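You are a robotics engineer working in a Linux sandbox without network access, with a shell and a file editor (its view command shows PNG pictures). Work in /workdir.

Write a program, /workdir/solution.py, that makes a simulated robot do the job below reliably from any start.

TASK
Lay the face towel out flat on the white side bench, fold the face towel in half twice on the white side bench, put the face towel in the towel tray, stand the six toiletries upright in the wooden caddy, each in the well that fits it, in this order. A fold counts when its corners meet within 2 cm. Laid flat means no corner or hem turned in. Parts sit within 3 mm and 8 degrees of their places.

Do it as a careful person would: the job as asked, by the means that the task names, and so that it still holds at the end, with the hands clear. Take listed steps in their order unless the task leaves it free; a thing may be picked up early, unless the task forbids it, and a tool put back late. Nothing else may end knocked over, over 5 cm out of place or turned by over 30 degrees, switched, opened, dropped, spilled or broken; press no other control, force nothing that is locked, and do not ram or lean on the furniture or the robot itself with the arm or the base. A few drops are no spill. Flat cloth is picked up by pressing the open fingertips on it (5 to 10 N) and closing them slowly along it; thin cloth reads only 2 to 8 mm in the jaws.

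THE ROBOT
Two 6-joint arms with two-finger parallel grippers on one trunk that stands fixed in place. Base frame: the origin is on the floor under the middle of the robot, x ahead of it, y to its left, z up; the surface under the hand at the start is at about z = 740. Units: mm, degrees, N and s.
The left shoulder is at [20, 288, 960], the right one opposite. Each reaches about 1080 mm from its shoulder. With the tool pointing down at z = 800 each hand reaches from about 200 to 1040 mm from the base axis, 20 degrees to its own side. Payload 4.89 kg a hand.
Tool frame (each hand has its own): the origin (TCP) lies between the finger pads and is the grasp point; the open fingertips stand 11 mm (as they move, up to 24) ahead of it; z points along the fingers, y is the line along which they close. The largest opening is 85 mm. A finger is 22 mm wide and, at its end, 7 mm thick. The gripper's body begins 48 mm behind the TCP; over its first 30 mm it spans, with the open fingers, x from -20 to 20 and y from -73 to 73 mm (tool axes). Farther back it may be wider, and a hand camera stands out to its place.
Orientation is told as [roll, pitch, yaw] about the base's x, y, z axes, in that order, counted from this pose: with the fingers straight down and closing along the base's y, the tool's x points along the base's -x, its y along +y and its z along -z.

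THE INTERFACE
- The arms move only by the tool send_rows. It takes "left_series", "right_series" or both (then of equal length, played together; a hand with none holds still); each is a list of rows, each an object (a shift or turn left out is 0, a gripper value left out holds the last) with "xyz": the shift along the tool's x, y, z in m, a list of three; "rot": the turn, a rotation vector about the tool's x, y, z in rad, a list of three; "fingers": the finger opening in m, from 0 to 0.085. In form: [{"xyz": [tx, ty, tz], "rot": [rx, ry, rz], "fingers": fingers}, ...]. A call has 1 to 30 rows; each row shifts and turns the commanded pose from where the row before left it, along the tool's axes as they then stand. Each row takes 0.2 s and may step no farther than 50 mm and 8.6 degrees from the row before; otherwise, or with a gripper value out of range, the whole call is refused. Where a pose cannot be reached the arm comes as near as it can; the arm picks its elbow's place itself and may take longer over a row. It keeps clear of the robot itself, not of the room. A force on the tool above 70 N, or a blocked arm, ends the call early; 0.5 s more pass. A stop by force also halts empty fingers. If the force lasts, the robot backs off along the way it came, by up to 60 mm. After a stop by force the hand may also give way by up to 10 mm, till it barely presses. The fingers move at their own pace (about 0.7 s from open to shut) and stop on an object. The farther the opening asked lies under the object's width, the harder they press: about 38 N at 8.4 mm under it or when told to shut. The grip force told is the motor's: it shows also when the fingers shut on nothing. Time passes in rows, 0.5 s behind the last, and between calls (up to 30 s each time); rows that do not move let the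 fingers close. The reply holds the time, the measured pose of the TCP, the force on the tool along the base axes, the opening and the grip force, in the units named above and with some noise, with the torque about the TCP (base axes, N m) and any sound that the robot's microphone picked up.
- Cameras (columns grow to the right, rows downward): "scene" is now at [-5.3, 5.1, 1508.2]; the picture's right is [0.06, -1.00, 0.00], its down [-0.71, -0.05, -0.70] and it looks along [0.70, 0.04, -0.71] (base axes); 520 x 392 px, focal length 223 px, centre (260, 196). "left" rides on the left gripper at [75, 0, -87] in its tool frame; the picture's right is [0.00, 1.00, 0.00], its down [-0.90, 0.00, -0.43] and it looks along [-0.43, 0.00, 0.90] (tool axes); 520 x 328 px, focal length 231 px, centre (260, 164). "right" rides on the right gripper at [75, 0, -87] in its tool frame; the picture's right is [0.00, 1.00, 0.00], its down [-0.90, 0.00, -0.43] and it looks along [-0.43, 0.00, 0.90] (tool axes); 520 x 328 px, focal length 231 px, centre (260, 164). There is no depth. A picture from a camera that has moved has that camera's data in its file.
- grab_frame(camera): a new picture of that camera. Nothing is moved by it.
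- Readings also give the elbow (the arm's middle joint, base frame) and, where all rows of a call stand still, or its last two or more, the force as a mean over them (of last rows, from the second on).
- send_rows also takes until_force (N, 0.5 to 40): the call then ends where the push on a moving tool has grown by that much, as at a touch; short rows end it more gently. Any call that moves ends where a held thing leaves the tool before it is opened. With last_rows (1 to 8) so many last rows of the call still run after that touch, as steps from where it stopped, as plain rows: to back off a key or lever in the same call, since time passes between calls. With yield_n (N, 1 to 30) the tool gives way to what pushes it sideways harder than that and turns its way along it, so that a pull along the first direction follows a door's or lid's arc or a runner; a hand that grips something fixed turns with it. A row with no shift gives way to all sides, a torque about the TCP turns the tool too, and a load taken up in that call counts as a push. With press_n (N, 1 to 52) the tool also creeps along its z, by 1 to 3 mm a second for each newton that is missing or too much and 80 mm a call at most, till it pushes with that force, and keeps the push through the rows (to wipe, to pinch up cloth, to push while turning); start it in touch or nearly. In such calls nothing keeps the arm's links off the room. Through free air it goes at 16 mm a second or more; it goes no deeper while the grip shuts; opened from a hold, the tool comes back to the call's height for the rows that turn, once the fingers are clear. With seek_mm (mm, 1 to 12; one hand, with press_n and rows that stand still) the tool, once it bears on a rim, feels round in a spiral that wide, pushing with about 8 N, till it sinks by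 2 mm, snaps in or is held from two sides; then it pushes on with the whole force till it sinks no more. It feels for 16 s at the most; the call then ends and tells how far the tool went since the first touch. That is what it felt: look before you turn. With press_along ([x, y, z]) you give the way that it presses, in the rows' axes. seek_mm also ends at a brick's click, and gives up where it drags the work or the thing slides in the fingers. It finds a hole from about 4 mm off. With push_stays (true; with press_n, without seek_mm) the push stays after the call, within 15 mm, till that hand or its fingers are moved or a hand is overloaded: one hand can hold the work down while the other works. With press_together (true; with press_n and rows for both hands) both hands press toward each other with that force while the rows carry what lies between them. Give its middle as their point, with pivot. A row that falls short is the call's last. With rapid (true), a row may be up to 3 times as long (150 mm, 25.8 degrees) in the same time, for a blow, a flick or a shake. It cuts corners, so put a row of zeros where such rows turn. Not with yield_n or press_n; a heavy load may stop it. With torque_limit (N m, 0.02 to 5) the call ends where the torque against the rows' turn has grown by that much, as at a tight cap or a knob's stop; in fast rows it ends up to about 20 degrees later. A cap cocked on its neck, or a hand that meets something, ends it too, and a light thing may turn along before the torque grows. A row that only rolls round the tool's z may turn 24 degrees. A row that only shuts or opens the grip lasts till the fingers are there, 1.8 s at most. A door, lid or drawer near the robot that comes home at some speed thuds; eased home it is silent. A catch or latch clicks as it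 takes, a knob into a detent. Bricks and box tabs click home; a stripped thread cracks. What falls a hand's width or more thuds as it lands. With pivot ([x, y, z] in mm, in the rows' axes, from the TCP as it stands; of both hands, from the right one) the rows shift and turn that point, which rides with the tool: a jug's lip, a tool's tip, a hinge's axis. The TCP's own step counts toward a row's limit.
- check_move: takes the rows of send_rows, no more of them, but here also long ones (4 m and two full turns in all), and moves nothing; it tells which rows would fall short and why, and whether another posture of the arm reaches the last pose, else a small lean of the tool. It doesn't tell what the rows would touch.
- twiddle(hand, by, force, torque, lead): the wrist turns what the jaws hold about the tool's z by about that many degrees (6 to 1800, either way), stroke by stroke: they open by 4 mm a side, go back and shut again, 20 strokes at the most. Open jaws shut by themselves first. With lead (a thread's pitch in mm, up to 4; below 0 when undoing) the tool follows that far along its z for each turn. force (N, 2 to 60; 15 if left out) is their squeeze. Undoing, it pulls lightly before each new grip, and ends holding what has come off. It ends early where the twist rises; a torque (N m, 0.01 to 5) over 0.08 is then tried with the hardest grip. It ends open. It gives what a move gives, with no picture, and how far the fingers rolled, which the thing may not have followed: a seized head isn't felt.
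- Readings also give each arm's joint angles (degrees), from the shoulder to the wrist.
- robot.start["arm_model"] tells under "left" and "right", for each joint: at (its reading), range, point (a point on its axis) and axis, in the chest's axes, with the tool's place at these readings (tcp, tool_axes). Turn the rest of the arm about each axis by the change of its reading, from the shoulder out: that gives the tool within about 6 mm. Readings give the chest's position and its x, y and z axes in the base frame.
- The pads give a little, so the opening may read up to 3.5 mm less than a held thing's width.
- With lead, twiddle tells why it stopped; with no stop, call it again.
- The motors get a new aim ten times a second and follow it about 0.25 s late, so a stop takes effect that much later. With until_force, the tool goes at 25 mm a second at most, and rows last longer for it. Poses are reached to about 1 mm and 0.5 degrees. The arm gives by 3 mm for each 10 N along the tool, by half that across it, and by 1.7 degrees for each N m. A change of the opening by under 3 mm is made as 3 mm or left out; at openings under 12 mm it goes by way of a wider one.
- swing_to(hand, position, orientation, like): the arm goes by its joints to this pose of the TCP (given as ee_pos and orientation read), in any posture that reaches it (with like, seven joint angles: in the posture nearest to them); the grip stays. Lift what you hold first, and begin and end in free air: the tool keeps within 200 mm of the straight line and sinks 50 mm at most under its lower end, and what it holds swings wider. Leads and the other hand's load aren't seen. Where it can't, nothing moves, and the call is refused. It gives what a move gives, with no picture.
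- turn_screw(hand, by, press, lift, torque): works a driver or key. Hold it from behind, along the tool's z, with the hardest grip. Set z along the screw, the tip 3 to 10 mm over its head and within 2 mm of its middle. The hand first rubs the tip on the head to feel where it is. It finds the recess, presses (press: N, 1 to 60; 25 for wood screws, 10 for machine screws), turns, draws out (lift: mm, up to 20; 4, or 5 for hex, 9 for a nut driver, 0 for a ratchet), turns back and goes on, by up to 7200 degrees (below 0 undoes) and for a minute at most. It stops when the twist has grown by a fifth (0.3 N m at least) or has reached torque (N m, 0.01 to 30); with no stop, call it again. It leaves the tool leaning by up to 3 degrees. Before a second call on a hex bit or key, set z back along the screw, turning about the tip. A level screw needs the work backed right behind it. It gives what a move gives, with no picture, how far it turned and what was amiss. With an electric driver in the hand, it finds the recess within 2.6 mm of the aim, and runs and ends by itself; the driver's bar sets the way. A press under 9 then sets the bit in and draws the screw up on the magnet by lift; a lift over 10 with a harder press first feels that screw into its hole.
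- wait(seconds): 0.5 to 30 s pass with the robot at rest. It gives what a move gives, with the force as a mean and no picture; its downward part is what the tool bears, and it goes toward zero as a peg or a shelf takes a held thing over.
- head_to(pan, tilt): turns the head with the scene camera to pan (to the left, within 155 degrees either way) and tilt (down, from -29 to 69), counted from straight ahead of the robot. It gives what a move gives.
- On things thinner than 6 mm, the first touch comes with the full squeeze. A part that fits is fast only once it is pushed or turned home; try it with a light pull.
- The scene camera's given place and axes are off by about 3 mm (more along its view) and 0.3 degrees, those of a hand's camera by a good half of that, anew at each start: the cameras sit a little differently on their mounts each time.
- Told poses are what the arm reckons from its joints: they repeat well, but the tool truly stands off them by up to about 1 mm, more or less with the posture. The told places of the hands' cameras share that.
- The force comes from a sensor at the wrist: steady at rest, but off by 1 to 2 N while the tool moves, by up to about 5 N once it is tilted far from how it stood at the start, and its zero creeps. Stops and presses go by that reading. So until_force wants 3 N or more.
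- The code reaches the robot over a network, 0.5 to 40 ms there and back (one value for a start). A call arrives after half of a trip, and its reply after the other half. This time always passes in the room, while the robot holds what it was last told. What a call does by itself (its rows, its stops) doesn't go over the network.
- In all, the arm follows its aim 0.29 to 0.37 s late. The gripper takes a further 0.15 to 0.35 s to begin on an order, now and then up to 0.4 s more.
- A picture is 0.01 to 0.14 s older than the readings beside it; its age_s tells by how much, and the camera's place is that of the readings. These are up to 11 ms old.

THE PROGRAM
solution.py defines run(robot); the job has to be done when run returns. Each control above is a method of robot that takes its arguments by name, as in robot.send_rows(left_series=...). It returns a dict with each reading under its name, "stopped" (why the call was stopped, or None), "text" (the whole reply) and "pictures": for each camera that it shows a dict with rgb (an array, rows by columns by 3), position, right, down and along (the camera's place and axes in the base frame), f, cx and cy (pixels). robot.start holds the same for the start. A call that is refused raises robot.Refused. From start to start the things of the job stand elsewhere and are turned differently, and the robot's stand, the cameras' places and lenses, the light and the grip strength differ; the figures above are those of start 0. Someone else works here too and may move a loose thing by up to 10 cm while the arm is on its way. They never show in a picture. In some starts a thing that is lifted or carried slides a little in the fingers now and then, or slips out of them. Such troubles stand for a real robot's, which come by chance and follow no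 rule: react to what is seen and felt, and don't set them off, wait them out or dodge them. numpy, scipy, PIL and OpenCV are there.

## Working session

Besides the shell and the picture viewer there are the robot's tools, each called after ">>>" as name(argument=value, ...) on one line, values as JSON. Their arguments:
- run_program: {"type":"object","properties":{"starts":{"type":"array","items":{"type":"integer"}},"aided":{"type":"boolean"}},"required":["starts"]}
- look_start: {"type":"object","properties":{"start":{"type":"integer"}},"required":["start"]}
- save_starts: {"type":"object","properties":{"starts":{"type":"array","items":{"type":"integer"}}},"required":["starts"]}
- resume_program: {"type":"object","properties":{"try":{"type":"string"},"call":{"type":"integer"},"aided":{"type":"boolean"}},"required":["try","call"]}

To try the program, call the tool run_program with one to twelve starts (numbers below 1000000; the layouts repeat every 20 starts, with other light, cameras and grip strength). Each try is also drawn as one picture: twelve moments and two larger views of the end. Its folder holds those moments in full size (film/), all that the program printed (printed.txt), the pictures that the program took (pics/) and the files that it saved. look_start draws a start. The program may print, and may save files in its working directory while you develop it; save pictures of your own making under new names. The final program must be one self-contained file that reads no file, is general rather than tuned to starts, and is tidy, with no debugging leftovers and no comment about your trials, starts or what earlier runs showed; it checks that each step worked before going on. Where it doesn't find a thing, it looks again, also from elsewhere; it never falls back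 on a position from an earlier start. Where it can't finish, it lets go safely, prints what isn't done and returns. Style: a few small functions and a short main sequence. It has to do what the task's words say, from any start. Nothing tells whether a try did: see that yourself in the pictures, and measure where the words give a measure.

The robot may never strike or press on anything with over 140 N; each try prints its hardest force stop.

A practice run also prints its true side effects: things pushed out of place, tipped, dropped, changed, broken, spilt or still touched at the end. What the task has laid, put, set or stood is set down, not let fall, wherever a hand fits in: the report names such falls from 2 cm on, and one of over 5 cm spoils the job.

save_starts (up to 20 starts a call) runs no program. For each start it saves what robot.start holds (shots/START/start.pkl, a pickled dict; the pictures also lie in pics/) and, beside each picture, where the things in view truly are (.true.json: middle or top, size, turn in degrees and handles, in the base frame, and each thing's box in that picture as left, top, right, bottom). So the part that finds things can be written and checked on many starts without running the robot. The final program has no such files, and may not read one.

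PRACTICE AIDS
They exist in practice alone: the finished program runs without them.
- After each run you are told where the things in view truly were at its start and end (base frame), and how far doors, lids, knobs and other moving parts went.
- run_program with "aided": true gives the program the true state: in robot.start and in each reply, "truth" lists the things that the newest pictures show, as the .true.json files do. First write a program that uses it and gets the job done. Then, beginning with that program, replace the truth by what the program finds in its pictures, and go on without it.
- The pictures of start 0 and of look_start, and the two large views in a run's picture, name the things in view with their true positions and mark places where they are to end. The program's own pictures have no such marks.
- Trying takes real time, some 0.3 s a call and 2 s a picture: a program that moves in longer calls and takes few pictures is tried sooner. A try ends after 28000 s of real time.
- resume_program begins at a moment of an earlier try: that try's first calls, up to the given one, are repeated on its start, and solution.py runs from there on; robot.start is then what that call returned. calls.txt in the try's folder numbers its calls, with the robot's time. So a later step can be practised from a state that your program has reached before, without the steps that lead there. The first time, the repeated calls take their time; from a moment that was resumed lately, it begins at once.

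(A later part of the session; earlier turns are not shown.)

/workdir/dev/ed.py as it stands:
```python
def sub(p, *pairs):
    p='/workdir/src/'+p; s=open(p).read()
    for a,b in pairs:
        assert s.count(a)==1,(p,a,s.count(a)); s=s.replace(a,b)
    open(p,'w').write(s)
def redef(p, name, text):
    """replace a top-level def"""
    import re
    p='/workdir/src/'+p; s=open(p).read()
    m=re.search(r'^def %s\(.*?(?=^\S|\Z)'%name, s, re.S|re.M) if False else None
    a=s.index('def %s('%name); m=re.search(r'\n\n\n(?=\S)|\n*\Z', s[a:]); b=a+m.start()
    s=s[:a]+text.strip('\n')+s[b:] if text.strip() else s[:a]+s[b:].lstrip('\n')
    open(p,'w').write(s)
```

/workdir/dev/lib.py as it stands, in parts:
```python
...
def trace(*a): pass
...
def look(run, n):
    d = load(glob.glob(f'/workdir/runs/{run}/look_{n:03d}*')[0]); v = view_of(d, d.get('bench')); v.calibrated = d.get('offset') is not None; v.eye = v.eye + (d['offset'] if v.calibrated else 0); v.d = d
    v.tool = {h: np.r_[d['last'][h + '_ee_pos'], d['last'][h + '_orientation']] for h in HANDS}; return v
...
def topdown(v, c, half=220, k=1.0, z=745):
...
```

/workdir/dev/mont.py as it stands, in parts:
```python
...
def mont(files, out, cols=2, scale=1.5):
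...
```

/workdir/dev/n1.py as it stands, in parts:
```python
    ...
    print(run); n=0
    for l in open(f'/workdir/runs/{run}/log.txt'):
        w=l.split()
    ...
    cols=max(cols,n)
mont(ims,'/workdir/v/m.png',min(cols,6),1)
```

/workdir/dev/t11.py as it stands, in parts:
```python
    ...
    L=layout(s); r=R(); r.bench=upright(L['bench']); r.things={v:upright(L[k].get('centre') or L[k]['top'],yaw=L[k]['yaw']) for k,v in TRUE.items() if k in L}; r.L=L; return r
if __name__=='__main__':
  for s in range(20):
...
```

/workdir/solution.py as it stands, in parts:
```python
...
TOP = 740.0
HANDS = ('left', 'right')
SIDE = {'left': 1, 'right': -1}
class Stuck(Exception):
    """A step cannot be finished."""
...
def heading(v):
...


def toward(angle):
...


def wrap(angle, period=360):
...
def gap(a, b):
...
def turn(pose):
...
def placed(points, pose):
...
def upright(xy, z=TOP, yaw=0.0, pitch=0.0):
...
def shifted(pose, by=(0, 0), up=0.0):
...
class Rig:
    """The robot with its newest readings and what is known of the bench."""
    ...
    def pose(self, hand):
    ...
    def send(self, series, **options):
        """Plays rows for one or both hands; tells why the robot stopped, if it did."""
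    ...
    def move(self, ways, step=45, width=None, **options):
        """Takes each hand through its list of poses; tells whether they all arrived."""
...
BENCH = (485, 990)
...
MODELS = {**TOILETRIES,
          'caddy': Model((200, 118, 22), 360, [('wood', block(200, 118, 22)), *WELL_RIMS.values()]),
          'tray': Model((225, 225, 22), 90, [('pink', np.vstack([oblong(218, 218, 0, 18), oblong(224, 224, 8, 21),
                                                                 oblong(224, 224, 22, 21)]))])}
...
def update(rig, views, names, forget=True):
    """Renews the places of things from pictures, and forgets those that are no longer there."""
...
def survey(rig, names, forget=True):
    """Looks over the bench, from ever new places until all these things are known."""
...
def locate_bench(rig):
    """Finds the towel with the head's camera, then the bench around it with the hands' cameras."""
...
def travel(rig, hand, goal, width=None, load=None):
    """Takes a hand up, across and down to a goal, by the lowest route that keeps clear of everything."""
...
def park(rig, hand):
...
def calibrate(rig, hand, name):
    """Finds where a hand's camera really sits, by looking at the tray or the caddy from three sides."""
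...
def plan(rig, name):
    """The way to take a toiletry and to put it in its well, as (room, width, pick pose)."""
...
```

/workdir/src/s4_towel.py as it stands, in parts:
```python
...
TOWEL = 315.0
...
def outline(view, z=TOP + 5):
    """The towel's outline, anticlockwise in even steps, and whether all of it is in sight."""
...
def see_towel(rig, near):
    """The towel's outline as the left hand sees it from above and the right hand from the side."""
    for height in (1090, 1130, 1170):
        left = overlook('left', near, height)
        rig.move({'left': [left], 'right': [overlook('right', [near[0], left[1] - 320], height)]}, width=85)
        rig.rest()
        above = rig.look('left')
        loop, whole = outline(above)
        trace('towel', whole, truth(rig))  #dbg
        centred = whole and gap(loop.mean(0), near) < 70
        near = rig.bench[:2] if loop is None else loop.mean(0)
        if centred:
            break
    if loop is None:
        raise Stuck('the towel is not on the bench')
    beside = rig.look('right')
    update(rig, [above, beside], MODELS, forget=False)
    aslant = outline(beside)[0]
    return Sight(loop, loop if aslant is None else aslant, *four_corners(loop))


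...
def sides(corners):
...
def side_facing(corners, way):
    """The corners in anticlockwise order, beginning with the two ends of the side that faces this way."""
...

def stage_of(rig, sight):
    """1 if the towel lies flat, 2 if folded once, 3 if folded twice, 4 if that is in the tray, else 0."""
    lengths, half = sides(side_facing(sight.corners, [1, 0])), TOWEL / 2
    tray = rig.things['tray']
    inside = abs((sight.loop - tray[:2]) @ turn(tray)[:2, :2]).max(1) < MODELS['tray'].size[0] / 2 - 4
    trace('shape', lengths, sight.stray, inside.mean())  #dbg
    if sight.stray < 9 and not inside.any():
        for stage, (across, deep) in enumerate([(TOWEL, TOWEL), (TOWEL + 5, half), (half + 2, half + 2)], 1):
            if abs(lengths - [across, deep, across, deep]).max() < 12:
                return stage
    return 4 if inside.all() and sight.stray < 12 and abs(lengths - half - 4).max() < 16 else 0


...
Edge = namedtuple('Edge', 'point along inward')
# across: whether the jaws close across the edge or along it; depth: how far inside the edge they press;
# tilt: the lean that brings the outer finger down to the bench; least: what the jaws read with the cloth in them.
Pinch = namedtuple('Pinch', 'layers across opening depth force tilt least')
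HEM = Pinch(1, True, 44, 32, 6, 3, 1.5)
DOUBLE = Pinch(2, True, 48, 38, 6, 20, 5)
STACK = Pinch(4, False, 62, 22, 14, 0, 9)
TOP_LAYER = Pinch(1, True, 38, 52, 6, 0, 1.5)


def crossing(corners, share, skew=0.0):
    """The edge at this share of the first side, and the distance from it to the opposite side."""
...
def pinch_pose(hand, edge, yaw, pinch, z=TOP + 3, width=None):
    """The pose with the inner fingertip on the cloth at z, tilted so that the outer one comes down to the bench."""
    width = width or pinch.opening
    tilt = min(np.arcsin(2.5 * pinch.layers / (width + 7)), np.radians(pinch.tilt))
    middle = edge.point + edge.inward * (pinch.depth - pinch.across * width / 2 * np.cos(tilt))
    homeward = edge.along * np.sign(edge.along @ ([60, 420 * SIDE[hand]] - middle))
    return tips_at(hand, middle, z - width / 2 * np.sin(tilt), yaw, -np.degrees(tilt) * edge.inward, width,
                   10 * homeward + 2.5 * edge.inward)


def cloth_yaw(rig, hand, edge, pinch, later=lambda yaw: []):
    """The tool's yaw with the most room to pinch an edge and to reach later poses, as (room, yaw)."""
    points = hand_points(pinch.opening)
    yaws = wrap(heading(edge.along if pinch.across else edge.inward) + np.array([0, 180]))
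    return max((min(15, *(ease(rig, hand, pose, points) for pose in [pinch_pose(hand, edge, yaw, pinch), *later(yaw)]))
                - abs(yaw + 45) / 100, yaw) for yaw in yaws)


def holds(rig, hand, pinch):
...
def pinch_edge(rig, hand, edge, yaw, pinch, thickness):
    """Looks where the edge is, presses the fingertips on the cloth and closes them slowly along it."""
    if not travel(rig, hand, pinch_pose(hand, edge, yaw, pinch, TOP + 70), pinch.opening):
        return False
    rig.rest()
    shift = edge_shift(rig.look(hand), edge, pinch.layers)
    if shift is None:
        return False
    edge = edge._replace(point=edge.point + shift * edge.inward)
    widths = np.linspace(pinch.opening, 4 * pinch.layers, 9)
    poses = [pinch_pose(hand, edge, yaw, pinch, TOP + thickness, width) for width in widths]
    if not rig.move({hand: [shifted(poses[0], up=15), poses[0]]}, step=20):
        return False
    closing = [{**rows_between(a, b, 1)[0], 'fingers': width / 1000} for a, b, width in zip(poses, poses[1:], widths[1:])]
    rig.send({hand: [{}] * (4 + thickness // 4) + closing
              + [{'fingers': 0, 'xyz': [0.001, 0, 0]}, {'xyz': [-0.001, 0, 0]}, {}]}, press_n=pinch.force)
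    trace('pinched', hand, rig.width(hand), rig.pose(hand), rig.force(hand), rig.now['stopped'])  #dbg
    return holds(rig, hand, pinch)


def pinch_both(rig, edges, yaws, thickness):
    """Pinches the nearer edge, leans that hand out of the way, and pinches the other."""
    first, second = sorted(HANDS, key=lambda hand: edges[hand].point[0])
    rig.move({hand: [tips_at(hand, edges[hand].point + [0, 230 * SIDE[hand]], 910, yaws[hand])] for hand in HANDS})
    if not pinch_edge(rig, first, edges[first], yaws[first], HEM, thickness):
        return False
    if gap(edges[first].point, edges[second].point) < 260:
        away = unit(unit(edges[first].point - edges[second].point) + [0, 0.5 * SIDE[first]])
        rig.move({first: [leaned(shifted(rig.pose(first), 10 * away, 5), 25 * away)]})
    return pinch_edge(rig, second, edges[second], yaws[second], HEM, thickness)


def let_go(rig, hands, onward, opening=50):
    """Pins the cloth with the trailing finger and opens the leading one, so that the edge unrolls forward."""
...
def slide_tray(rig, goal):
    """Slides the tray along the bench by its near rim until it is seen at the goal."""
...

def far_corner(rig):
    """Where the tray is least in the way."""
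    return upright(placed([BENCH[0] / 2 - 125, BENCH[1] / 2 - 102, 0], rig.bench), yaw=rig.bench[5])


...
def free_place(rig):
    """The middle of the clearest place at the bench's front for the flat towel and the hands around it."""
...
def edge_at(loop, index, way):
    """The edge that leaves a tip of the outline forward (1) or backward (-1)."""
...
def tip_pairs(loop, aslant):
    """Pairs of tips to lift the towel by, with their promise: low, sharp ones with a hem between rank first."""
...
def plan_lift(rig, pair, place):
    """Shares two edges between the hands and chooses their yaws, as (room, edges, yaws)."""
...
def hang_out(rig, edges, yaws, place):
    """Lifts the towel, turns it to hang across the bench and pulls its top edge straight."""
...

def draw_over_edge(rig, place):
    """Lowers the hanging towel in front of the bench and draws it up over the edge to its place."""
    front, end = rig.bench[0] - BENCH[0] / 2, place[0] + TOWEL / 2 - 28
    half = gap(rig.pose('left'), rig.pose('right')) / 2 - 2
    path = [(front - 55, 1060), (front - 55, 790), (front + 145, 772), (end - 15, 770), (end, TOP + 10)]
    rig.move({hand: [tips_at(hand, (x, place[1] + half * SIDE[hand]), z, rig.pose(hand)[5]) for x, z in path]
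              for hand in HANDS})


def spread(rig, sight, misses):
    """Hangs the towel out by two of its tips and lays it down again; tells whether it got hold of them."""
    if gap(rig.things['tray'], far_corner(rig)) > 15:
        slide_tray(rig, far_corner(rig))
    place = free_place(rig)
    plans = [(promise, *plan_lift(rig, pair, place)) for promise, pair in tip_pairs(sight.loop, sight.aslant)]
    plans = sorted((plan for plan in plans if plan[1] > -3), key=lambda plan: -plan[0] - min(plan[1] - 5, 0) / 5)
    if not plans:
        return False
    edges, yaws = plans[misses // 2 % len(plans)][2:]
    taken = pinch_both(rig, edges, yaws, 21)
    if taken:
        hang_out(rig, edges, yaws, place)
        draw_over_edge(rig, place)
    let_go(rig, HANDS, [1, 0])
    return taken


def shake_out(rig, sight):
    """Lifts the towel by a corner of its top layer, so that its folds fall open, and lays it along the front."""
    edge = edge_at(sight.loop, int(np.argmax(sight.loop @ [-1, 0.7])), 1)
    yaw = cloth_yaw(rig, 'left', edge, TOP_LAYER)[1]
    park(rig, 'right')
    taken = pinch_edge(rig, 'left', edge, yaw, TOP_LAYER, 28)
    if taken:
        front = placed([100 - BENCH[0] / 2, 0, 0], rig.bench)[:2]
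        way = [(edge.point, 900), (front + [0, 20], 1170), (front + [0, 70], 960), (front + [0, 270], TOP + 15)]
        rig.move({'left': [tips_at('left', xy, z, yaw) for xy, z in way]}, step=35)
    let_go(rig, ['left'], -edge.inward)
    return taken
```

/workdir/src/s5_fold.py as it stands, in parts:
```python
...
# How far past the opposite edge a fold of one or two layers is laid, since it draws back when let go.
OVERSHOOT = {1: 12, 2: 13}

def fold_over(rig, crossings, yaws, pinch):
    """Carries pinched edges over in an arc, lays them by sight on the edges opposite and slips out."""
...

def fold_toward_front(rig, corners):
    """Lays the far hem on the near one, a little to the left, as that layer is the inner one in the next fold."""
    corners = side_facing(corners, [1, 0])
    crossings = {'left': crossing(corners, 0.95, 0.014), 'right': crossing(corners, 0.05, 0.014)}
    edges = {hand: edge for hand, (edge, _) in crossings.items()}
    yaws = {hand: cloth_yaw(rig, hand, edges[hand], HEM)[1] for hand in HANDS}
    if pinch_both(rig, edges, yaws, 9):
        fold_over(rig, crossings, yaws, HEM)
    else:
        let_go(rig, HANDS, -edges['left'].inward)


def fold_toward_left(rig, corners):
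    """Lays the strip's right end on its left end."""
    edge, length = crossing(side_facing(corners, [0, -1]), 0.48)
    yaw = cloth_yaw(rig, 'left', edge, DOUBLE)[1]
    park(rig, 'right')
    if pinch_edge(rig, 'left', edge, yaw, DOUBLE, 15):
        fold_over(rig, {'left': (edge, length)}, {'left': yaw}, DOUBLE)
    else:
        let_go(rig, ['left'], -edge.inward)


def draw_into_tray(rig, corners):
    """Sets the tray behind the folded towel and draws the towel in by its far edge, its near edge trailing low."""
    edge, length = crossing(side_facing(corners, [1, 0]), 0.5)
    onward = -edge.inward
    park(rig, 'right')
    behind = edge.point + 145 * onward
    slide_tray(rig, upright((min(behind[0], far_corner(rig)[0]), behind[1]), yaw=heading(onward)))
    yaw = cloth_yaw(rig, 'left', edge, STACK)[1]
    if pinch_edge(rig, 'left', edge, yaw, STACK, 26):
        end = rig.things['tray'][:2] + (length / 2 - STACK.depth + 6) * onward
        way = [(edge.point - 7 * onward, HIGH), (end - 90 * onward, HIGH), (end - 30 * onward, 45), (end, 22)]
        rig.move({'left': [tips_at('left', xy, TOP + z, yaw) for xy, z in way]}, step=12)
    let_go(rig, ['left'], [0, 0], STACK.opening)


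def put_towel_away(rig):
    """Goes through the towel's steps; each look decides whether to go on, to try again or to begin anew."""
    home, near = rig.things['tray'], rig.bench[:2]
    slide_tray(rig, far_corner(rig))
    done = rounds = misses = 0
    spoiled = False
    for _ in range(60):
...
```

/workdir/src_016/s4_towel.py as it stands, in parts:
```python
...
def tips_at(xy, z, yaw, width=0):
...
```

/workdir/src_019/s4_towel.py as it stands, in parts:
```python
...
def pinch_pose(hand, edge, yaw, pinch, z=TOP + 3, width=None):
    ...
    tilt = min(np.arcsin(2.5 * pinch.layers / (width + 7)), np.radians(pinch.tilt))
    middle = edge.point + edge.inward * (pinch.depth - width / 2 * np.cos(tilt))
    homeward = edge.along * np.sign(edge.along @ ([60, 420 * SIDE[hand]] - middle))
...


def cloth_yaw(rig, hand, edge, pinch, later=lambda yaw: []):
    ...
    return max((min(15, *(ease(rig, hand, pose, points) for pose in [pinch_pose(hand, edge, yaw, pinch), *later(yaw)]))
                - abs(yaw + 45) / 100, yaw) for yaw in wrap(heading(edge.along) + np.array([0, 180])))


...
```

```bash
cd /workdir; cp -r src src_035; cd dev; python3 - <<'EOF'
from ed import *
sub('s4_towel.py',
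("""# across: whether the jaws close across the edge or along it; depth: how far inside the edge they press;
# tilt: the lean that brings the outer finger down to the bench; least: what the jaws read with the cloth in them.
Pinch = namedtuple('Pinch', 'layers across opening depth force tilt least')
HEM = Pinch(1, True, 44, 32, 6, 3, 1.5)
DOUBLE = Pinch(2, True, 48, 38, 6, 20, 5)
STACK = Pinch(4, False, 62, 22, 14, 0, 9)
TOP_LAYER = Pinch(1, True, 38, 52, 6, 0, 1.5)
""",
"""# depth: how far inside the edge the inner finger presses; tilt: the most that the tool leans to bring the outer
# finger down to the bench; least: what the jaws read with all these layers in them.
Pinch = namedtuple('Pinch', 'layers opening depth force tilt least')
HEM = Pinch(1, 44, 32, 6, 3, 1.5)
DOUBLE = Pinch(2, 48, 38, 6, 20, 5)
STACK = Pinch(4, 72, 58, 10, 27, 12)
TOP_LAYER = Pinch(1, 38, 52, 6, 0, 1.5)


def firmer(pinch, misses):
    \"\"\"The pinch with more cloth under it and more force, after it has missed.\"\"\"
    more = min(misses, 2)
    return pinch._replace(opening=pinch.opening + 6 * more, depth=pinch.depth + 6 * more, force=pinch.force + 1.5 * more)
"""),
("(pinch.depth - pinch.across * width / 2 * np.cos(tilt))","(pinch.depth - width / 2 * np.cos(tilt))"),
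("heading(edge.along if pinch.across else edge.inward)","heading(edge.along)"),
("[{}] * (4 + thickness // 4) + closing","[{}] * (3 + thickness // 2) + closing"),
("def pinch_both(rig, edges, yaws, thickness):","def pinch_both(rig, edges, yaws, pinch, thickness):"),
("yaws[first], HEM, thickness)","yaws[first], pinch, thickness)"),
("yaws[second], HEM, thickness)","yaws[second], pinch, thickness)"),
)
redef('s4_towel.py','far_corner','''
def tray_spot(rig, end):
    """A place for the tray at the bench's left end: at the back (1), out of the way, or at the front (-1)."""
    return upright(placed([end * (BENCH[0] / 2 - 125), BENCH[1] / 2 - 102, 0], rig.bench), yaw=rig.bench[5])
''')
redef('s4_towel.py','draw_over_edge','''
def draw_over_edge(rig, place):
    """Lowers the hanging towel in front of the bench and draws it up over the edge; if it slips, just lays it down."""
    front, end = rig.bench[0] - BENCH[0] / 2, place[0] + TOWEL / 2 - 28
    half = gap(rig.pose('left'), rig.pose('right')) / 2 - 2
    path = [(front - 55, 1060), (front - 55, 790), (front + 145, 772), (end - 15, 770), (end, TOP + 10)]
    ways = {hand: [tips_at(hand, (x, place[1] + half * SIDE[hand]), z, rig.pose(hand)[5]) for x, z in path]
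            for hand in HANDS}
    if not (all(holds(rig, hand, HEM) for hand in HANDS) and rig.move(ways)):
        rig.move({hand: way[-2:] for hand, way in ways.items()})
''')
redef('s4_towel.py','spread','''
def spread(rig, sight, misses):
    """Hangs the towel out by two of its tips and lays it down again; tells whether it got hold of them."""
    if gap(rig.things['tray'], tray_spot(rig, 1)) > 15:
        slide_tray(rig, tray_spot(rig, 1))
    place = free_place(rig)
    plans = [(promise, *plan_lift(rig, pair, place)) for promise, pair in tip_pairs(sight.loop, sight.aslant)]
    plans = sorted((plan for plan in plans if plan[1] > -3), key=lambda plan: -plan[0] - min(plan[1] - 5, 0) / 5)
    if not plans:
        return False
    edges, yaws = plans[misses // 2 % len(plans)][2:]
    taken = pinch_both(rig, edges, yaws, firmer(HEM, misses % 2 * 2), 21)
    if taken:
        hang_out(rig, edges, yaws, place)
        draw_over_edge(rig, place)
    let_go(rig, HANDS, [1, 0])
    return taken
''')
redef('s4_towel.py','shake_out','''
def shake_out(rig, sight, misses):
    """Lifts the towel by a corner of its top layer, so that its folds fall open, and lays it along the front."""
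    edge = edge_at(sight.loop, int(np.argmax(sight.loop @ toward(145 + 90 * (misses // 3)))), 1)
    pinch = firmer(TOP_LAYER, misses % 3)
    yaw = cloth_yaw(rig, 'left', edge, pinch)[1]
    park(rig, 'right')
    taken = pinch_edge(rig, 'left', edge, yaw, pinch, 28)
    if taken:
        front = placed([100 - BENCH[0] / 2, 0, 0], rig.bench)[:2]
        way = [(edge.point, 900), (front, 1170), (front + [0, 40], 960), (front + [0, 230], TOP + 15)]
        rig.move({'left': [tips_at('left', xy, z, yaw) for xy, z in way]}, step=35)
    let_go(rig, ['left'], -edge.inward)
    return taken


def lay_flat(rig, sight, folded):
    """Spreads the towel until it is seen flat; it is shaken out first if it is folded, or if spreading does not help."""
    rounds = misses = 0
    for _ in range(24):
        taken = (shake_out if folded else spread)(rig, sight, misses)
        sight = see_towel(rig, sight.loop.mean(0))
        trace('stage', shape_of(rig, sight), 0)  #dbg
        if shape_of(rig, sight) == 'flat':
            return sight
        rounds, misses = (rounds + 1, 0) if taken else (rounds, misses + 1)
        if taken if folded else rounds > 4 or misses > 3:
            folded, rounds, misses = not folded, 0, 0
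    raise Stuck('the towel does not come to lie flat')
''')
redef('s4_towel.py','stage_of','''
def shape_of(rig, sight):
    """Whether the towel lies neatly, as 'flat', 'strip', 'stack' or 'stowed' in the tray; else None."""
    lengths, half = sides(side_facing(sight.corners, [1, 0])), TOWEL / 2
    tray = rig.things['tray']
    inside = abs((sight.loop - tray[:2]) @ turn(tray)[:2, :2]).max(1) < MODELS['tray'].size[0] / 2 - 4
    trace('shape', lengths, sight.stray, inside.mean())  #dbg
    shapes = {'flat': (TOWEL, TOWEL), 'strip': (TOWEL + 4, half), 'stack': (half + 1, half + 1)}
    for shape, size in ({'stowed': shapes['stack']} if inside.all() else {} if inside.any() else shapes).items():
        if sight.stray < 10 and abs(lengths - size * 2).max() < 12:
            return shape
    return None
''')
sub('s4_towel.py',("for height in (1090, 1130, 1170):","for height in (1090, 1090, 1130, 1170):"),("gap(loop.mean(0), near) < 70","gap(loop.mean(0), near) < 55"))
sub('s5_fold.py',("OVERSHOOT = {1: 12, 2: 13}","OVERSHOOT = {1: 12, 2: 8}"))
redef('s5_fold.py','fold_toward_front','''
def fold_toward_front(rig, corners, misses):
    """Lays the far hem on the near one, a little to the left, as that layer is the inner one in the next fold."""
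    corners, pinch = side_facing(corners, [1, 0]), firmer(HEM, misses)
    crossings = {'left': crossing(corners, 0.95, 0.014), 'right': crossing(corners, 0.05, 0.014)}
    edges = {hand: edge for hand, (edge, _) in crossings.items()}
    yaws = {hand: cloth_yaw(rig, hand, edges[hand], pinch)[1] for hand in HANDS}
    taken = pinch_both(rig, edges, yaws, pinch, 9)
    if taken:
        fold_over(rig, crossings, yaws, pinch)
    else:
        let_go(rig, HANDS, -edges['left'].inward)
    return taken
''')
redef('s5_fold.py','fold_toward_left','''
def fold_toward_left(rig, corners, misses):
    """Lays the strip's right end on its left end."""
    (edge, length), pinch = crossing(side_facing(corners, [0, -1]), 0.48), firmer(DOUBLE, misses)
    yaw = cloth_yaw(rig, 'left', edge, pinch)[1]
    park(rig, 'right')
    taken = pinch_edge(rig, 'left', edge, yaw, pinch, 15)
    if taken:
        fold_over(rig, {'left': (edge, length)}, {'left': yaw}, pinch)
    else:
        let_go(rig, ['left'], -edge.inward)
    return taken


def turn_round(rig, corners, misses):
    """Slides the folded towel round under the open fingertips, till its last crease faces the tray's front place."""
    yaw = heading(crossing(side_facing(corners, [0, -1]), 0.5)[0].inward) - 180
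    start = tips_at('left', corners.mean(0), TOP + 24, wrap(yaw), width=85)
    park(rig, 'right')
    if not (travel(rig, 'left', shifted(start, up=36), 85) and rig.move({'left': [start]}, step=15)):
        return False
    rig.send({'left': [{}] * 7}, press_n=6 + 2 * misses)
    goal, z = tray_spot(rig, -1)[:2] - [0, 234], rig.pose('left')[2]
    turned = rig.move({'left': [upright(goal, z, -90), upright(goal, z, 90)]}, step=15, press_n=6 + 2 * misses)
    rig.move({'left': [shifted(rig.pose('left'), up=80)]})
    return turned
''')
redef('s5_fold.py','draw_into_tray','''
def draw_into_tray(rig, corners, misses):
    """Sets the tray beside the folded towel and draws the towel in by the crease that holds all its layers."""
    (edge, length), pinch = crossing(side_facing(corners, [0, 1]), 0.5), firmer(STACK, misses)
    onward = -edge.inward
    park(rig, 'right')
    slide_tray(rig, tray_spot(rig, -1))
    yaw = cloth_yaw(rig, 'left', edge, pinch)[1]
    taken = pinch_edge(rig, 'left', edge, yaw, pinch, 26)
    if taken:
        start = edge.point - (pinch.depth - 5) * onward
        end = rig.things['tray'][:2] + (length / 2 - pinch.depth + 12) * onward
        way = [(start + 10 * onward, 28), (start + 50 * onward, 55), (end - 70 * onward, 50), (end - 15 * onward, 38), (end, 20)]
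        rig.move({'left': [tips_at('left', xy, TOP + z, yaw) for xy, z in way]}, step=15)
    let_go(rig, ['left'], onward, 60)
    return taken
''')
redef('s5_fold.py','put_towel_away','''
def fold_and_stow(rig, sight):
    """Goes through the steps from the flat towel on, as long as it is seen to have the shape that it should."""
    shape = 'flat'
    for step, result in ((fold_toward_front, 'strip'), (fold_toward_left, 'stack'), (turn_round, 'stack'),
                         (draw_into_tray, 'stowed')):
        for misses in range(3):
            taken = step(rig, sight.corners, misses)
            sight = see_towel(rig, sight.loop.mean(0))
            before, shape = shape, shape_of(rig, sight)
            trace('stage', shape, step.__name__, taken)  #dbg
            if taken or shape != before:
                break
        if not taken or shape != result:
            break
    return sight, taken and shape


def put_towel_away(rig):
    """Lays the towel flat, folds it and puts it in the tray; begins anew whenever a step has come out badly."""
    home = rig.things['tray']
    slide_tray(rig, tray_spot(rig, 1))
    sight = see_towel(rig, rig.bench[:2])
    for attempt in range(8):
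        sight = lay_flat(rig, sight, attempt > 0 and shape_of(rig, sight) != 'flat')
        sight, shape = fold_and_stow(rig, sight)
        if CYCLE(rig, shape): continue  #dbg
        if shape == 'stowed':
            return slide_tray(rig, home)
    raise Stuck('the towel is not folded in the tray')
''')
EOF
cat > m_fold.py <<'EOF'
def run(robot):
    rig = Rig(robot)
    locate_bench(rig)
    survey(rig, list(MODELS))
    calibrate(rig, 'left', 'tray')
    try:
        put_towel_away(rig)
        see_towel(rig, rig.things['tray'][:2]); trace('stage', 'home', 'home')
    except Stuck as e:
        print(e)
def CYCLE(rig, shape):
    if rig.now['clock'] > 1100 and shape != 'stowed': raise Stuck('enough')
    return rig.now['clock'] < 400
EOF
cat > t7.py <<'EOF'
from lib import *
def looks(run):
    out=[]; n=None; cur=None; pin=[]; edge=[]
    for l in open(f'/workdir/runs/{run}/log.txt'):
        w=l.split()
        if w[1]=='look': n=int(w[2])
        if w[1]=='towel': cur=dict(n=n,t=eval(w[3]) if w[3]!='None' else None,clock=w[0],shape='')
        if w[1]=='shape': cur['shape']=' '.join(w[2:4])
        if w[1]=='stage': cur.update(stage=w[2],step=w[3],pin=pin,edge=edge); out.append(cur); pin=[]; edge=[]
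        if w[1]=='pinched': pin.append((w[2][0],float(w[3]),eval(w[4])))
        if w[1]=='edge': edge.append(w[3] if w[2]!='0' else 'x')
    return out
def offs(t):
    C=np.array(t[0]); o=np.argsort(C[:,2])
    if t[1]>0.4:
        L=C[np.argsort(-C[:,1])]; return ('L%s R%s'%tuple((p[np.argmax(p[:,2])]-p[np.argmin(p[:,2])])[:2].tolist() for p in (L[:2],L[2:]))).replace(', ',',')
    return '%s spread %.0f'%(str((C[o[1:]]-C[o[0]])[:,:2].tolist()).replace(' ',''),max(gap(a,b) for a in C for b in C))
def tile(run,s,half=180,k=0.6):
    v=look(run,s['n']); loop,_=outline(v); c=loop.mean(0)
    im,to=topdown(v,c,half,k,745); im=np.clip((im/255.)**0.8*1.15*255,0,255).astype(np.uint8)
    if s['t']:
        for i,c in enumerate(s['t'][0]): cv2.circle(im,to(c),1,(0,0,255),-1)
    cv2.putText(im,run[9:]+' %s %s'%(s['t'] and s['t'][1],s['stage']),(2,12),0,.42,(255,0,0)); return im
if __name__=='__main__':
  ims=[]; cols=int(sys.argv[1]); runs=[r.split('/')[-1] for a in sys.argv[2:] for r in sorted(glob.glob('/workdir/runs/'+a))]
  for run in runs:
    S=looks(run); print(run[9:],' '.join('%s%s%s'%(s['t'] and s['t'][1],'' if s['stage']=='None' else s['stage'][:3],'!'*any(p[1]<1.5 for p in s['pin'])) for s in S)[:300])
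    for s in [s for s in S if s['step']!='0'][:16]:
        print('  ',s['step'][-5:],s['stage'],s['shape'],'w',','.join(str(p[1]) for p in s['pin']),s['t'] and offs(s['t']))
    if cols:
        row=[tile(run,s) for s in S[-cols:]]; ims+=row+[np.zeros_like(row[0])]*(cols-len(row))
  if cols: mont(ims,'/workdir/v/m.png',cols*max(1,8//cols),1)
EOF
./build.sh m_fold.py; grep -n "far_corner\|stage_of" ../solution.py; nproc
```

```text
1348 solution.py
2
```

>>> run_program(starts=[6,13,15,16,10,7], aided=true)

```text
start 6: the program ran to its end; ended at 716 s after 420 calls; force stops 0; side effects: none; picture: runs/039_start6/film.png
truly, at the start (base frame, mm): face towel middle [741.0, 49.0, 762.0], its own corners [[815.0, 141.0, 744.0], [754.0, 17.0, 744.0], [810.0, 16.0, 756.0], [623.0, 145.0, 743.0]], 24% lying open; white side bench top [747.0, 40.0, 740.0], turned 90.0 degrees; towel tray top [723.0, 373.0, 744.0], turned -78.0 degrees; wooden caddy middle [846.0, -322.0, 751.0], turned 32.0 degrees; toner bottle middle [593.0, -219.0, 782.0], turned -35.0 degrees; face oil bottle middle [672.0, -270.0, 777.0], turned -100.0 degrees; mask brush middle [537.0, -233.0, 779.0], turned -1.0 degrees; mask jar middle [526.0, -304.0, 758.0], turned -22.0 degrees; wrapped face soap middle [602.0, -315.0, 759.0], turned 36.0 degrees; balm stick middle [658.0, -377.0, 767.0], turned 2.0 degrees; pink pyjama shorts middle [621.0, -566.0, 781.0], its own corners (two of the hem, then the upper outer ends) [[577.0, -551.0, 745.0], [585.0, -662.0, 746.0], [698.0, -666.0, 745.0], [721.0, -537.0, 747.0]], the middle of its top edge [649.0, -632.0, 745.0], 17% lying open; washing basket middle [625.0, -586.0, 780.0], turned -90.0 degrees; towel tray middle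 [723.0, 373.0, 751.0], turned -78.0 degrees
truly, at the end (base frame, mm): face towel middle [723.0, 376.0, 757.0], its own corners [[807.0, 310.0, 760.0], [806.0, 310.0, 753.0], [801.0, 310.0, 747.0], [806.0, 315.0, 768.0]], 25% lying open; white side bench top [747.0, 40.0, 740.0], turned 90.0 degrees; towel tray top [722.0, 373.0, 744.0], turned -78.0 degrees; wooden caddy middle [846.0, -322.0, 751.0], turned 32.0 degrees; toner bottle middle [593.0, -219.0, 782.0], turned -35.0 degrees; face oil bottle middle [672.0, -270.0, 777.0], turned -100.0 degrees; mask brush middle [537.0, -233.0, 779.0], turned -1.0 degrees; mask jar middle [526.0, -304.0, 758.0], turned -22.0 degrees; wrapped face soap middle [602.0, -315.0, 759.0], turned 36.0 degrees; balm stick middle [658.0, -377.0, 767.0], turned 2.0 degrees; light switch rocker middle [985.0, 350.0, 1143.0], turned to 7.0 degrees (shut -7.0, open 7.0); towel tray middle [722.0, 373.0, 751.0], turned -78.0 degrees
truly, parts that move: light switch rocker turns from -7 (shut) to 7 (open) degrees: 7 at the start, 7 to 7 on the way, 7 at the end

start 13: the program ran to its end; ended at 854 s after 508 calls; force stops 0; side effects: none; picture: runs/039_start13/film.png
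truly, at the start (base frame, mm): face towel middle [783.0, 87.0, 766.0], its own corners [[856.0, 159.0, 762.0], [789.0, 68.0, 743.0], [851.0, 103.0, 750.0], [661.0, 159.0, 743.0]], 22% lying open; white side bench top [747.0, 40.0, 740.0], turned 90.0 degrees; towel tray top [725.0, 353.0, 744.0], turned -109.0 degrees; wooden caddy middle [825.0, -229.0, 751.0], turned -90.0 degrees; toner bottle middle [688.0, -228.0, 782.0], turned 62.0 degrees; face oil bottle middle [600.0, -281.0, 777.0], turned 65.0 degrees; mask brush middle [956.0, -222.0, 779.0], turned 146.0 degrees; mask jar middle [605.0, -343.0, 758.0], turned 180.0 degrees; wrapped face soap middle [530.0, -280.0, 759.0], turned 174.0 degrees; balm stick middle [618.0, -180.0, 767.0], turned 124.0 degrees; towel tray middle [725.0, 353.0, 751.0], turned -109.0 degrees; pink pyjama shorts middle [621.0, -566.0, 781.0], its own corners (two of the hem, then the upper outer ends) [[577.0, -551.0, 745.0], [585.0, -662.0, 746.0], [698.0, -666.0, 745.0], [721.0, -537.0, 747.0]], the middle of its top edge [649.0, -632.0, 745.0], 17% lying open; washing basket middle [625.0, -586.0, 780.0], turned -90.0 degrees; light switch rocker middle [985.0, 350.0, 1143.0], turned to 7.0 degrees (shut -7.0, open 7.0)
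truly, at the end (base frame, mm): face towel middle [727.0, 351.0, 757.0], its own corners [[771.0, 254.0, 757.0], [766.0, 251.0, 762.0], [767.0, 257.0, 768.0], [765.0, 253.0, 747.0]], 26% lying open; white side bench top [747.0, 40.0, 740.0], turned 90.0 degrees; towel tray top [725.0, 354.0, 744.0], turned -109.0 degrees; wooden caddy middle [825.0, -229.0, 751.0], turned -90.0 degrees; toner bottle middle [688.0, -228.0, 782.0], turned 62.0 degrees; face oil bottle middle [600.0, -281.0, 777.0], turned 65.0 degrees; mask brush middle [956.0, -222.0, 779.0], turned 146.0 degrees; mask jar middle [605.0, -343.0, 758.0], turned 180.0 degrees; wrapped face soap middle [530.0, -280.0, 759.0], turned 174.0 degrees; balm stick middle [618.0, -180.0, 767.0], turned 124.0 degrees; light switch rocker middle [985.0, 350.0, 1143.0], turned to 7.0 degrees (shut -7.0, open 7.0); towel tray middle [725.0, 354.0, 751.0], turned -109.0 degrees
truly, parts that move: light switch rocker turns from -7 (shut) to 7 (open) degrees: 7 at the start, 7 to 7 on the way, 7 at the end; door lever turns from 0 (shut) to 40 (open) degrees: -0 at the start, -0 to -0 on the way, -0 at the end

start 15: the program ran to its end; ended at 498 s after 305 calls; force stops 0; side effects: none; picture: runs/039_start15/film.png
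truly, at the start (base frame, mm): face towel middle [656.0, 72.0, 765.0], its own corners [[706.0, 187.0, 745.0], [665.0, 50.0, 743.0], [726.0, 85.0, 754.0], [536.0, 151.0, 744.0]], 24% lying open; white side bench top [748.0, 40.0, 740.0], turned 90.0 degrees; towel tray top [776.0, 369.0, 744.0], turned -97.0 degrees; wooden caddy middle [869.0, -306.0, 751.0], turned 95.0 degrees; toner bottle middle [624.0, -201.0, 782.0], turned 151.0 degrees; face oil bottle middle [682.0, -353.0, 777.0], turned -86.0 degrees; mask brush middle [645.0, -307.0, 779.0], turned 174.0 degrees; mask jar middle [596.0, -379.0, 758.0], turned 121.0 degrees; wrapped face soap middle [552.0, -171.0, 759.0], turned -137.0 degrees; balm stick middle [734.0, -323.0, 767.0], turned 119.0 degrees; pink pyjama shorts middle [621.0, -566.0, 781.0], its own corners (two of the hem, then the upper outer ends) [[577.0, -551.0, 745.0], [585.0, -662.0, 746.0], [698.0, -666.0, 745.0], [720.0, -537.0, 747.0]], the middle of its top edge [649.0, -632.0, 745.0], 17% lying open; washing basket middle [625.0, -586.0, 780.0], turned -90.0 degrees; towel tray middle [776.0, 369.0, 751.0], turned -97.0 degrees
truly, at the end (base frame, mm): face towel middle [777.0, 371.0, 757.0], its own corners [[841.0, 287.0, 765.0], [837.0, 280.0, 760.0], [832.0, 283.0, 753.0], [834.0, 282.0, 747.0]], 26% lying open; white side bench top [748.0, 40.0, 740.0], turned 90.0 degrees; towel tray top [776.0, 370.0, 744.0], turned -97.0 degrees; wooden caddy middle [869.0, -306.0, 751.0], turned 95.0 degrees; toner bottle middle [624.0, -201.0, 782.0], turned 151.0 degrees; face oil bottle middle [682.0, -353.0, 777.0], turned -86.0 degrees; mask brush middle [645.0, -307.0, 779.0], turned 174.0 degrees; wrapped face soap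 middle [552.0, -171.0, 759.0], turned -137.0 degrees; balm stick middle [734.0, -323.0, 767.0], turned 119.0 degrees; light switch rocker middle [986.0, 350.0, 1143.0], turned to 7.0 degrees (shut -7.0, open 7.0); towel tray middle [776.0, 370.0, 751.0], turned -97.0 degrees; door lever middle [1022.0, 711.0, 1021.0], turned to -0.0 degrees (shut 0.0, open 40.0)
truly, parts that move: light switch rocker turns from -7 (shut) to 7 (open) degrees: 7 at the start, 7 to 7 on the way, 7 at the end; door lever turns from 0 (shut) to 40 (open) degrees: -0 at the start, -0 to -0 on the way, -0 at the end

start 16: the program ran to its end; ended at 497 s after 302 calls; force stops 0; side effects: none; picture: runs/039_start16/film.png
truly, at the start (base frame, mm): face towel middle [667.0, -45.0, 763.0], its own corners [[750.0, -23.0, 752.0], [672.0, -71.0, 743.0], [733.0, -68.0, 759.0], [577.0, 77.0, 743.0]], 23% lying open; white side bench top [747.0, -60.0, 740.0], turned 90.0 degrees; towel tray top [713.0, 237.0, 744.0], turned -73.0 degrees; wooden caddy middle [878.0, -317.0, 751.0], turned 40.0 degrees; toner bottle middle [643.0, -311.0, 782.0], turned 112.0 degrees; face oil bottle middle [728.0, -431.0, 777.0], turned -136.0 degrees; mask brush middle [558.0, -457.0, 779.0], turned 3.0 degrees; mask jar middle [558.0, -293.0, 758.0], turned 164.0 degrees; wrapped face soap middle [579.0, -398.0, 759.0], turned 168.0 degrees; balm stick middle [714.0, -318.0, 767.0], turned 106.0 degrees; towel tray middle [713.0, 237.0, 751.0], turned -73.0 degrees; pink pyjama shorts middle [621.0, -666.0, 781.0], its own corners (two of the hem, then the upper outer ends) [[577.0, -651.0, 745.0], [585.0, -762.0, 746.0], [698.0, -766.0, 745.0], [720.0, -637.0, 747.0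]], the middle of its top edge [649.0, -732.0, 745.0], 17% lying open; washing basket middle [625.0, -686.0, 780.0], turned -90.0 degrees
truly, at the end (base frame, mm): face towel middle [715.0, 240.0, 758.0], its own corners [[808.0, 186.0, 762.0], [801.0, 187.0, 753.0], [806.0, 187.0, 747.0], [806.0, 190.0, 769.0]], 25% lying open; white side bench top [747.0, -60.0, 740.0], turned 90.0 degrees; towel tray top [715.0, 238.0, 744.0], turned -72.0 degrees; wooden caddy middle [878.0, -317.0, 751.0], turned 40.0 degrees; toner bottle middle [643.0, -311.0, 782.0], turned 112.0 degrees; face oil bottle middle [728.0, -431.0, 777.0], turned -136.0 degrees; mask brush middle [558.0, -457.0, 779.0], turned 3.0 degrees; mask jar middle [558.0, -293.0, 758.0], turned 164.0 degrees; wrapped face soap middle [579.0, -398.0, 759.0], turned 168.0 degrees; balm stick middle [714.0, -318.0, 767.0], turned 106.0 degrees; light switch rocker middle [986.0, 250.0, 1143.0], turned to 7.0 degrees (shut -7.0, open 7.0); towel tray middle [715.0, 238.0, 751.0], turned -72.0 degrees
truly, parts that move: light switch rocker turns from -7 (shut) to 7 (open) degrees: 7 at the start, 7 to 7 on the way, 7 at the end; door lever turns from 0 (shut) to 40 (open) degrees: -0 at the start, -0 to -0 on the way, -0 at the end

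start 10: the program ran to its end; ended at 590 s after 352 calls; force stops 0; side effects: none; picture: runs/039_start10/film.png
truly, at the start (base frame, mm): face towel middle [755.0, -46.0, 762.0], its own corners [[835.0, 39.0, 744.0], [767.0, -82.0, 743.0], [831.0, -65.0, 751.0], [647.0, 58.0, 743.0]], 24% lying open; white side bench top [848.0, -60.0, 740.0], turned 90.0 degrees; towel tray top [842.0, 270.0, 744.0], turned -88.0 degrees; wooden caddy middle [968.0, -467.0, 751.0], turned 4.0 degrees; toner bottle middle [734.0, -399.0, 782.0], turned -139.0 degrees; face oil bottle middle [786.0, -501.0, 777.0], turned -141.0 degrees; mask brush middle [792.0, -250.0, 779.0], turned 4.0 degrees; mask jar middle [998.0, -251.0, 758.0], turned -150.0 degrees; wrapped face soap middle [650.0, -478.0, 759.0], turned 25.0 degrees; balm stick middle [721.0, -255.0, 767.0], turned 110.0 degrees; pink pyjama shorts middle [721.0, -666.0, 781.0], its own corners (two of the hem, then the upper outer ends) [[677.0, -651.0, 745.0], [685.0, -762.0, 746.0], [798.0, -766.0, 745.0], [821.0, -637.0, 747.0]], the middle of its top edge [750.0, -732.0, 745.0], 17% lying open; washing basket middle [725.0, -686.0, 780.0], turned -90.0 degrees; towel tray middle [842.0, 270.0, 751.0], turned -88.0 degrees
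truly, at the end (base frame, mm): face towel middle [843.0, 267.0, 757.0], its own corners [[912.0, 191.0, 747.0], [909.0, 194.0, 766.0], [918.0, 188.0, 759.0], [920.0, 190.0, 753.0]], 26% lying open; white side bench top [848.0, -60.0, 740.0], turned 90.0 degrees; towel tray top [843.0, 269.0, 744.0], turned -88.0 degrees; wooden caddy middle [968.0, -467.0, 751.0], turned 4.0 degrees; toner bottle middle [734.0, -399.0, 782.0], turned -139.0 degrees; face oil bottle middle [786.0, -501.0, 777.0], turned -141.0 degrees; mask brush middle [792.0, -250.0, 779.0], turned 4.0 degrees; mask jar middle [998.0, -251.0, 758.0], turned -150.0 degrees; balm stick middle [721.0, -255.0, 767.0], turned 110.0 degrees; light switch rocker middle [1085.0, 250.0, 1143.0], turned to 7.0 degrees (shut -7.0, open 7.0); towel tray middle [843.0, 269.0, 751.0], turned -88.0 degrees
truly, parts that move: light switch rocker turns from -7 (shut) to 7 (open) degrees: 7 at the start, 7 to 7 on the way, 7 at the end; door lever turns from 0 (shut) to 40 (open) degrees: -0 at the start, -0 to -0 on the way, -0 at the end

start 7: the program ran to its end; ended at 648 s after 382 calls; force stops 1, the hardest at 71 N; side effects: none; picture: runs/039_start7/film.png
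truly, at the start (base frame, mm): face towel middle [678.0, -12.0, 766.0], its own corners [[757.0, 77.0, 743.0], [684.0, -37.0, 743.0], [747.0, -10.0, 773.0], [566.0, 74.0, 743.0]], 25% lying open; white side bench top [698.0, -60.0, 740.0], turned 90.0 degrees; towel tray top [670.0, 278.0, 744.0], turned -78.0 degrees; wooden caddy middle [762.0, -312.0, 751.0], turned 165.0 degrees; toner bottle middle [579.0, -326.0, 782.0], turned -68.0 degrees; face oil bottle middle [499.0, -507.0, 777.0], turned -144.0 degrees; mask brush middle [832.0, -506.0, 779.0], turned -12.0 degrees; mask jar middle [582.0, -499.0, 758.0], turned -124.0 degrees; wrapped face soap middle [492.0, -271.0, 759.0], turned 135.0 degrees; balm stick middle [572.0, -396.0, 767.0], turned 121.0 degrees; pink pyjama shorts middle [571.0, -666.0, 781.0], its own corners (two of the hem, then the upper outer ends) [[527.0, -651.0, 745.0], [535.0, -762.0, 746.0], [648.0, -766.0, 745.0], [671.0, -637.0, 747.0]], the middle of its top edge [600.0, -732.0, 745.0], 17% lying open; washing basket middle [575.0, -686.0, 780.0], turned -90.0 degrees; towel tray middle [670.0, 278.0, 751.0], turned -78.0 degrees; light switch rocker middle [935.0, 250.0, 1143.0], turned to 7.0 degrees (shut -7.0, open 7.0)
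truly, at the end (base frame, mm): face towel middle [666.0, 275.0, 757.0], its own corners [[742.0, 203.0, 761.0], [744.0, 206.0, 753.0], [749.0, 208.0, 747.0], [748.0, 210.0, 766.0]], 25% lying open; white side bench top [698.0, -60.0, 740.0], turned 90.0 degrees; towel tray top [668.0, 277.0, 744.0], turned -79.0 degrees; wooden caddy middle [762.0, -312.0, 751.0], turned 165.0 degrees; toner bottle middle [579.0, -326.0, 782.0], turned -68.0 degrees; mask brush middle [832.0, -506.0, 779.0], turned -12.0 degrees; mask jar middle [582.0, -499.0, 758.0], turned -124.0 degrees; wrapped face soap middle [492.0, -271.0, 759.0], turned 135.0 degrees; balm stick middle [572.0, -396.0, 767.0], turned 121.0 degrees; light switch rocker middle [935.0, 250.0, 1143.0], turned to 7.0 degrees (shut -7.0, open 7.0); towel tray middle [668.0, 277.0, 751.0], turned -79.0 degrees; door lever middle [972.0, 612.0, 1021.0], turned to -0.0 degrees (shut 0.0, open 40.0)
truly, parts that move: light switch rocker turns from -7 (shut) to 7 (open) degrees: 7 at the start, 7 to 7 on the way, 7 at the end; door lever turns from 0 (shut) to 40 (open) degrees: -0 at the start, -0 to -0 on the way, -0 at the end
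```

```bash
cd /workdir/dev; python3 t7.py 0 '039*'; grep -B4 -A3 "passed its limit" ../runs/039_start7/log.txt | cut -c1-230
```

```text
10 0.89 0.99fla 0.52str 0.26sta 0.26sta 0.25sto 0.22 0.22 0.22 0.22 0.22 0.34 0.99fla 0.52str 0.27sta 0.26sta 0.26sto 0.26hom
   front strip [322,152,328,158] 3.4 w 4.4,5.7 L[-1,4] R[2,10]
   _left stack [160,159,169,163] 5.0 w 6.5 [[-4,4],[1,4],[-2,-4]] spread 9
   round stack [163,161,157,165] 5.8 w  [[3,-5],[0,-3],[5,5]] spread 10
   _tray stowed [154,163,149,159] 3.8 w 13.5 [[0,7],[-3,8],[1,15]] spread 15
   front strip [322,157,323,159] 6.8 w 3.9,4.4 L[-9,3] R[-15,11]
   _left stack [159,161,169,153] 4.6 w 6.5 [[-11,3],[-6,7],[4,3]] spread 15
   round stack [160,156,159,161] 2.6 w  [[11,-5],[9,-4],[2,1]] spread 12
   _tray stowed [158,158,154,161] 2.6 w 13.5 [[8,-2],[5,-3],[-3,3]] spread 12
   home home  w  [[8,-1],[6,-3],[-3,3]] spread 12
13 0.7 1fla 0.52str 0.27sta 0.26sta 0.26sto 0.24 0.29 0.77 1fla 0.53str 0.27 0.31 0.63 1fla 0.51str 0.26sta 0.26sta 0.25sto 0.26hom
   front strip [324,156,321,156] 2.2 w 4.5,4.8 L[-8,1] R[2,3]
   _left stack [160,163,165,161] 5.2 w 12.0 [[-7,1],[-2,5],[-4,-4]] spread 9
   round stack [159,159,159,167] 5.7 w  [[7,-2],[3,-3],[8,5]] spread 9
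   _tray stowed [162,158,160,163] 5.1 w 13.5 [[3,-1],[0,-3],[4,7]] spread 11
   front strip [324,160,320,156] 4.2 w 6.8,6.5 L[2,-1] R[-1,8]
   _left None [158,163,171,163] 6.7 w 6.8 [[1,-1],[3,8],[1,-1]] spread 9
   front strip [323,157,320,156] 3.4 w 3.2,6.0 L[-2,1] R[-5,10]
   _left stack [162,155,168,165] 3.7 w 6.8 [[-4,0],[1,9],[8,4]] spread 13
   round stack [166,163,159,159] 4.0 w  [[6,-1],[3,-6],[1,1]] spread 7
   _tray stowed [154,163,158,156] 4.6 w 14.8 [[5,2],[2,-3],[1,4]] spread 7
   home home  w  [[6,1],[1,-2],[2,4]] spread 6
15 0.97 1fla 0.51str 0.26 0.36 0.79 1fla 0.52str 0.27sta 0.27sta 0.26sto 0.26hom
   front strip [324,158,321,154] 3.9 w 3.6,5.6 L[-3,2] R[-6,5]
   _left None [157,159,172,162] 3.9 w 10.0 [[-2,1],[0,3],[-1,-14]] spread 17
   front strip [322,159,323,154] 4.2 w 5.2,4.4 L[4,2] R[-2,8]
   _left stack [156,160,170,162] 5.0 w 10.4 [[4,2],[1,5],[2,-3]] spread 8
   round stack [165,161,156,167] 4.9 w  [[-3,-2],[2,-5],[4,6]] spread 11
   _tray stowed [159,160,157,165] 4.3 w 16.8 [[-2,1],[3,-1],[6,6]] spread 9
   home home  w  [[-2,1],[3,-2],[7,5]] spread 10
16 0.74 0.99fla 0.52str 0.26 0.34 0.55 1fla 0.51str 0.26sta 0.25sta 0.25sto 0.25hom
   front strip [323,155,323,159] 4.8 w 2.8,4.0 L[-6,1] R[-1,5]
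   _left None [161,162,171,162] 5.3 w 8.4 [[-6,2],[-2,8],[-4,-1]] spread 9
   front strip [324,160,322,157] 5.3 w 3.2,3.2 L[5,0] R[-4,6]
   _left stack [161,157,166,165] 3.0 w 11.2 [[5,1],[0,5],[4,-1]] spread 7
   round stack [164,161,159,165] 5.8 w  [[-4,1],[2,-2],[0,5]] spread 7
   _tray stowed [154,161,156,164] 3.5 w 14.4 [[-6,1],[0,-2],[0,3]] spread 7
   home home  w  [[-5,0],[2,-1],[0,3]] spread 7
6 0.73 0.87 1fla 0.51str 0.27sta 0.26sta 0.25sto 0.25 0.64 0.95 1fla 0.52str 0.27sta 0.26sta 0.25sto 0.25hom
   front strip [323,157,316,156] 3.5 w 5.9,5.7 L[-7,-3] R[1,7]
   _left stack [161,161,169,164] 6.2 w 8.4 [[-7,-3],[1,10],[-2,-1]] spread 15
   round stack [165,163,160,164] 7.7 w  [[8,2],[1,-7],[7,4]] spread 13
   _tray stowed [158,163,155,162] 6.6 w 16.7 [[6,3],[-3,-6],[5,4]] spread 13
   front strip [322,155,323,156] 6.3 w 4.1,3.5 L[-5,2] R[-5,7]
   _left stack [162,156,161,161] 3.4 w 10.8 [[-4,3],[-2,2],[0,-3]] spread 7
   round stack [158,159,162,163] 3.9 w  [[5,-3],[5,1],[5,8]] spread 11
   _tray stowed [153,161,156,162] 3.3 w 15.7 [[5,-1],[6,-1],[5,5]] spread 7
   home home  w  [[5,0],[6,0],[5,5]] spread 7
7 0.96 1fla 0.52str 0.26sta 0.26sta 0.26sto 0.22 0.7 0.8 1fla 0.52str 0.27sta 0.26sta 0.25sto 0.25hom
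   front strip [324,159,318,154] 2.8 w 3.3,4.4 L[-7,-5] R[-5,3]
   _left stack [157,158,168,164] 4.1 w 8.8 [[-7,-5],[-2,6],[1,-6]] spread 12
   round stack [167,163,155,162] 3.3 w  [[8,5],[3,-4],[4,11]] spread 15
   _tray stowed [160,163,158,159] 3.4 w 16.1 [[7,4],[3,-4],[3,9]] spread 13
   front strip [322,157,325,157] 5.5 w 6.4,7.3 L[5,3] R[3,7]
   _left stack [158,162,168,164] 5.8 w 10.8 [[4,3],[9,7],[2,1]] spread 11
   round stack [163,161,157,164] 6.5 w  [[-4,-2],[-6,-3],[1,4]] spread 10
   _tray stowed [156,163,156,160] 4.3 w 16.1 [[-5,-1],[-8,-3],[0,2]] spread 9
   home home  w  [[-5,-2],[-7,-5],[-1,2]] spread 9
367/802 edge 9 -1.5
369/808 move None l[632,127,782,-2.8,-0.00,-24.4] l[0.03,-0.15,-0.56]
374/834 pinched left 6.4 [624,109,772,-3.0,-0.20,-24.5] [0.60,1.9,5.8] None
378/857 move None l[561,65.2,1095,-0.00,-0.00,90.0] r[561,-70.4,1095,0.00,0.00,-90.0] l[-0.26,11.3,-7.0] r[4.6,-11.1,10.9]
380/865 move stopped in row 4 (left hand): the force on the tool passed its limit at 71 N (the readings are from after the stop) (hand on the other arm); the commanded pose is now the measured one l[751,74.4,774,0.00,0.00,89.5] r[
382/878 move None l[751,74.4,774,0.00,0.00,89.5] r[751,-79.6,774,0.00,0.00,-90.7] l[-0.66,12.3,-6.4] r[7.3,-19.5,9.5]
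387/894 move None l[773,87.2,885,0.10,-1.2,89.2] r[779,-100,905,0.70,-1.2,-90.7] l[1.3,-0.10,-1.1] r[1.1,2.5,-0.50]
390/900 move None l[592,96.6,1090,0.00,10.0,0.00] r[592,-223,1090,0.00,10.0,0.00] l[0.32,-11.2,4.6] r[-3.0,13.0,3.2]
```

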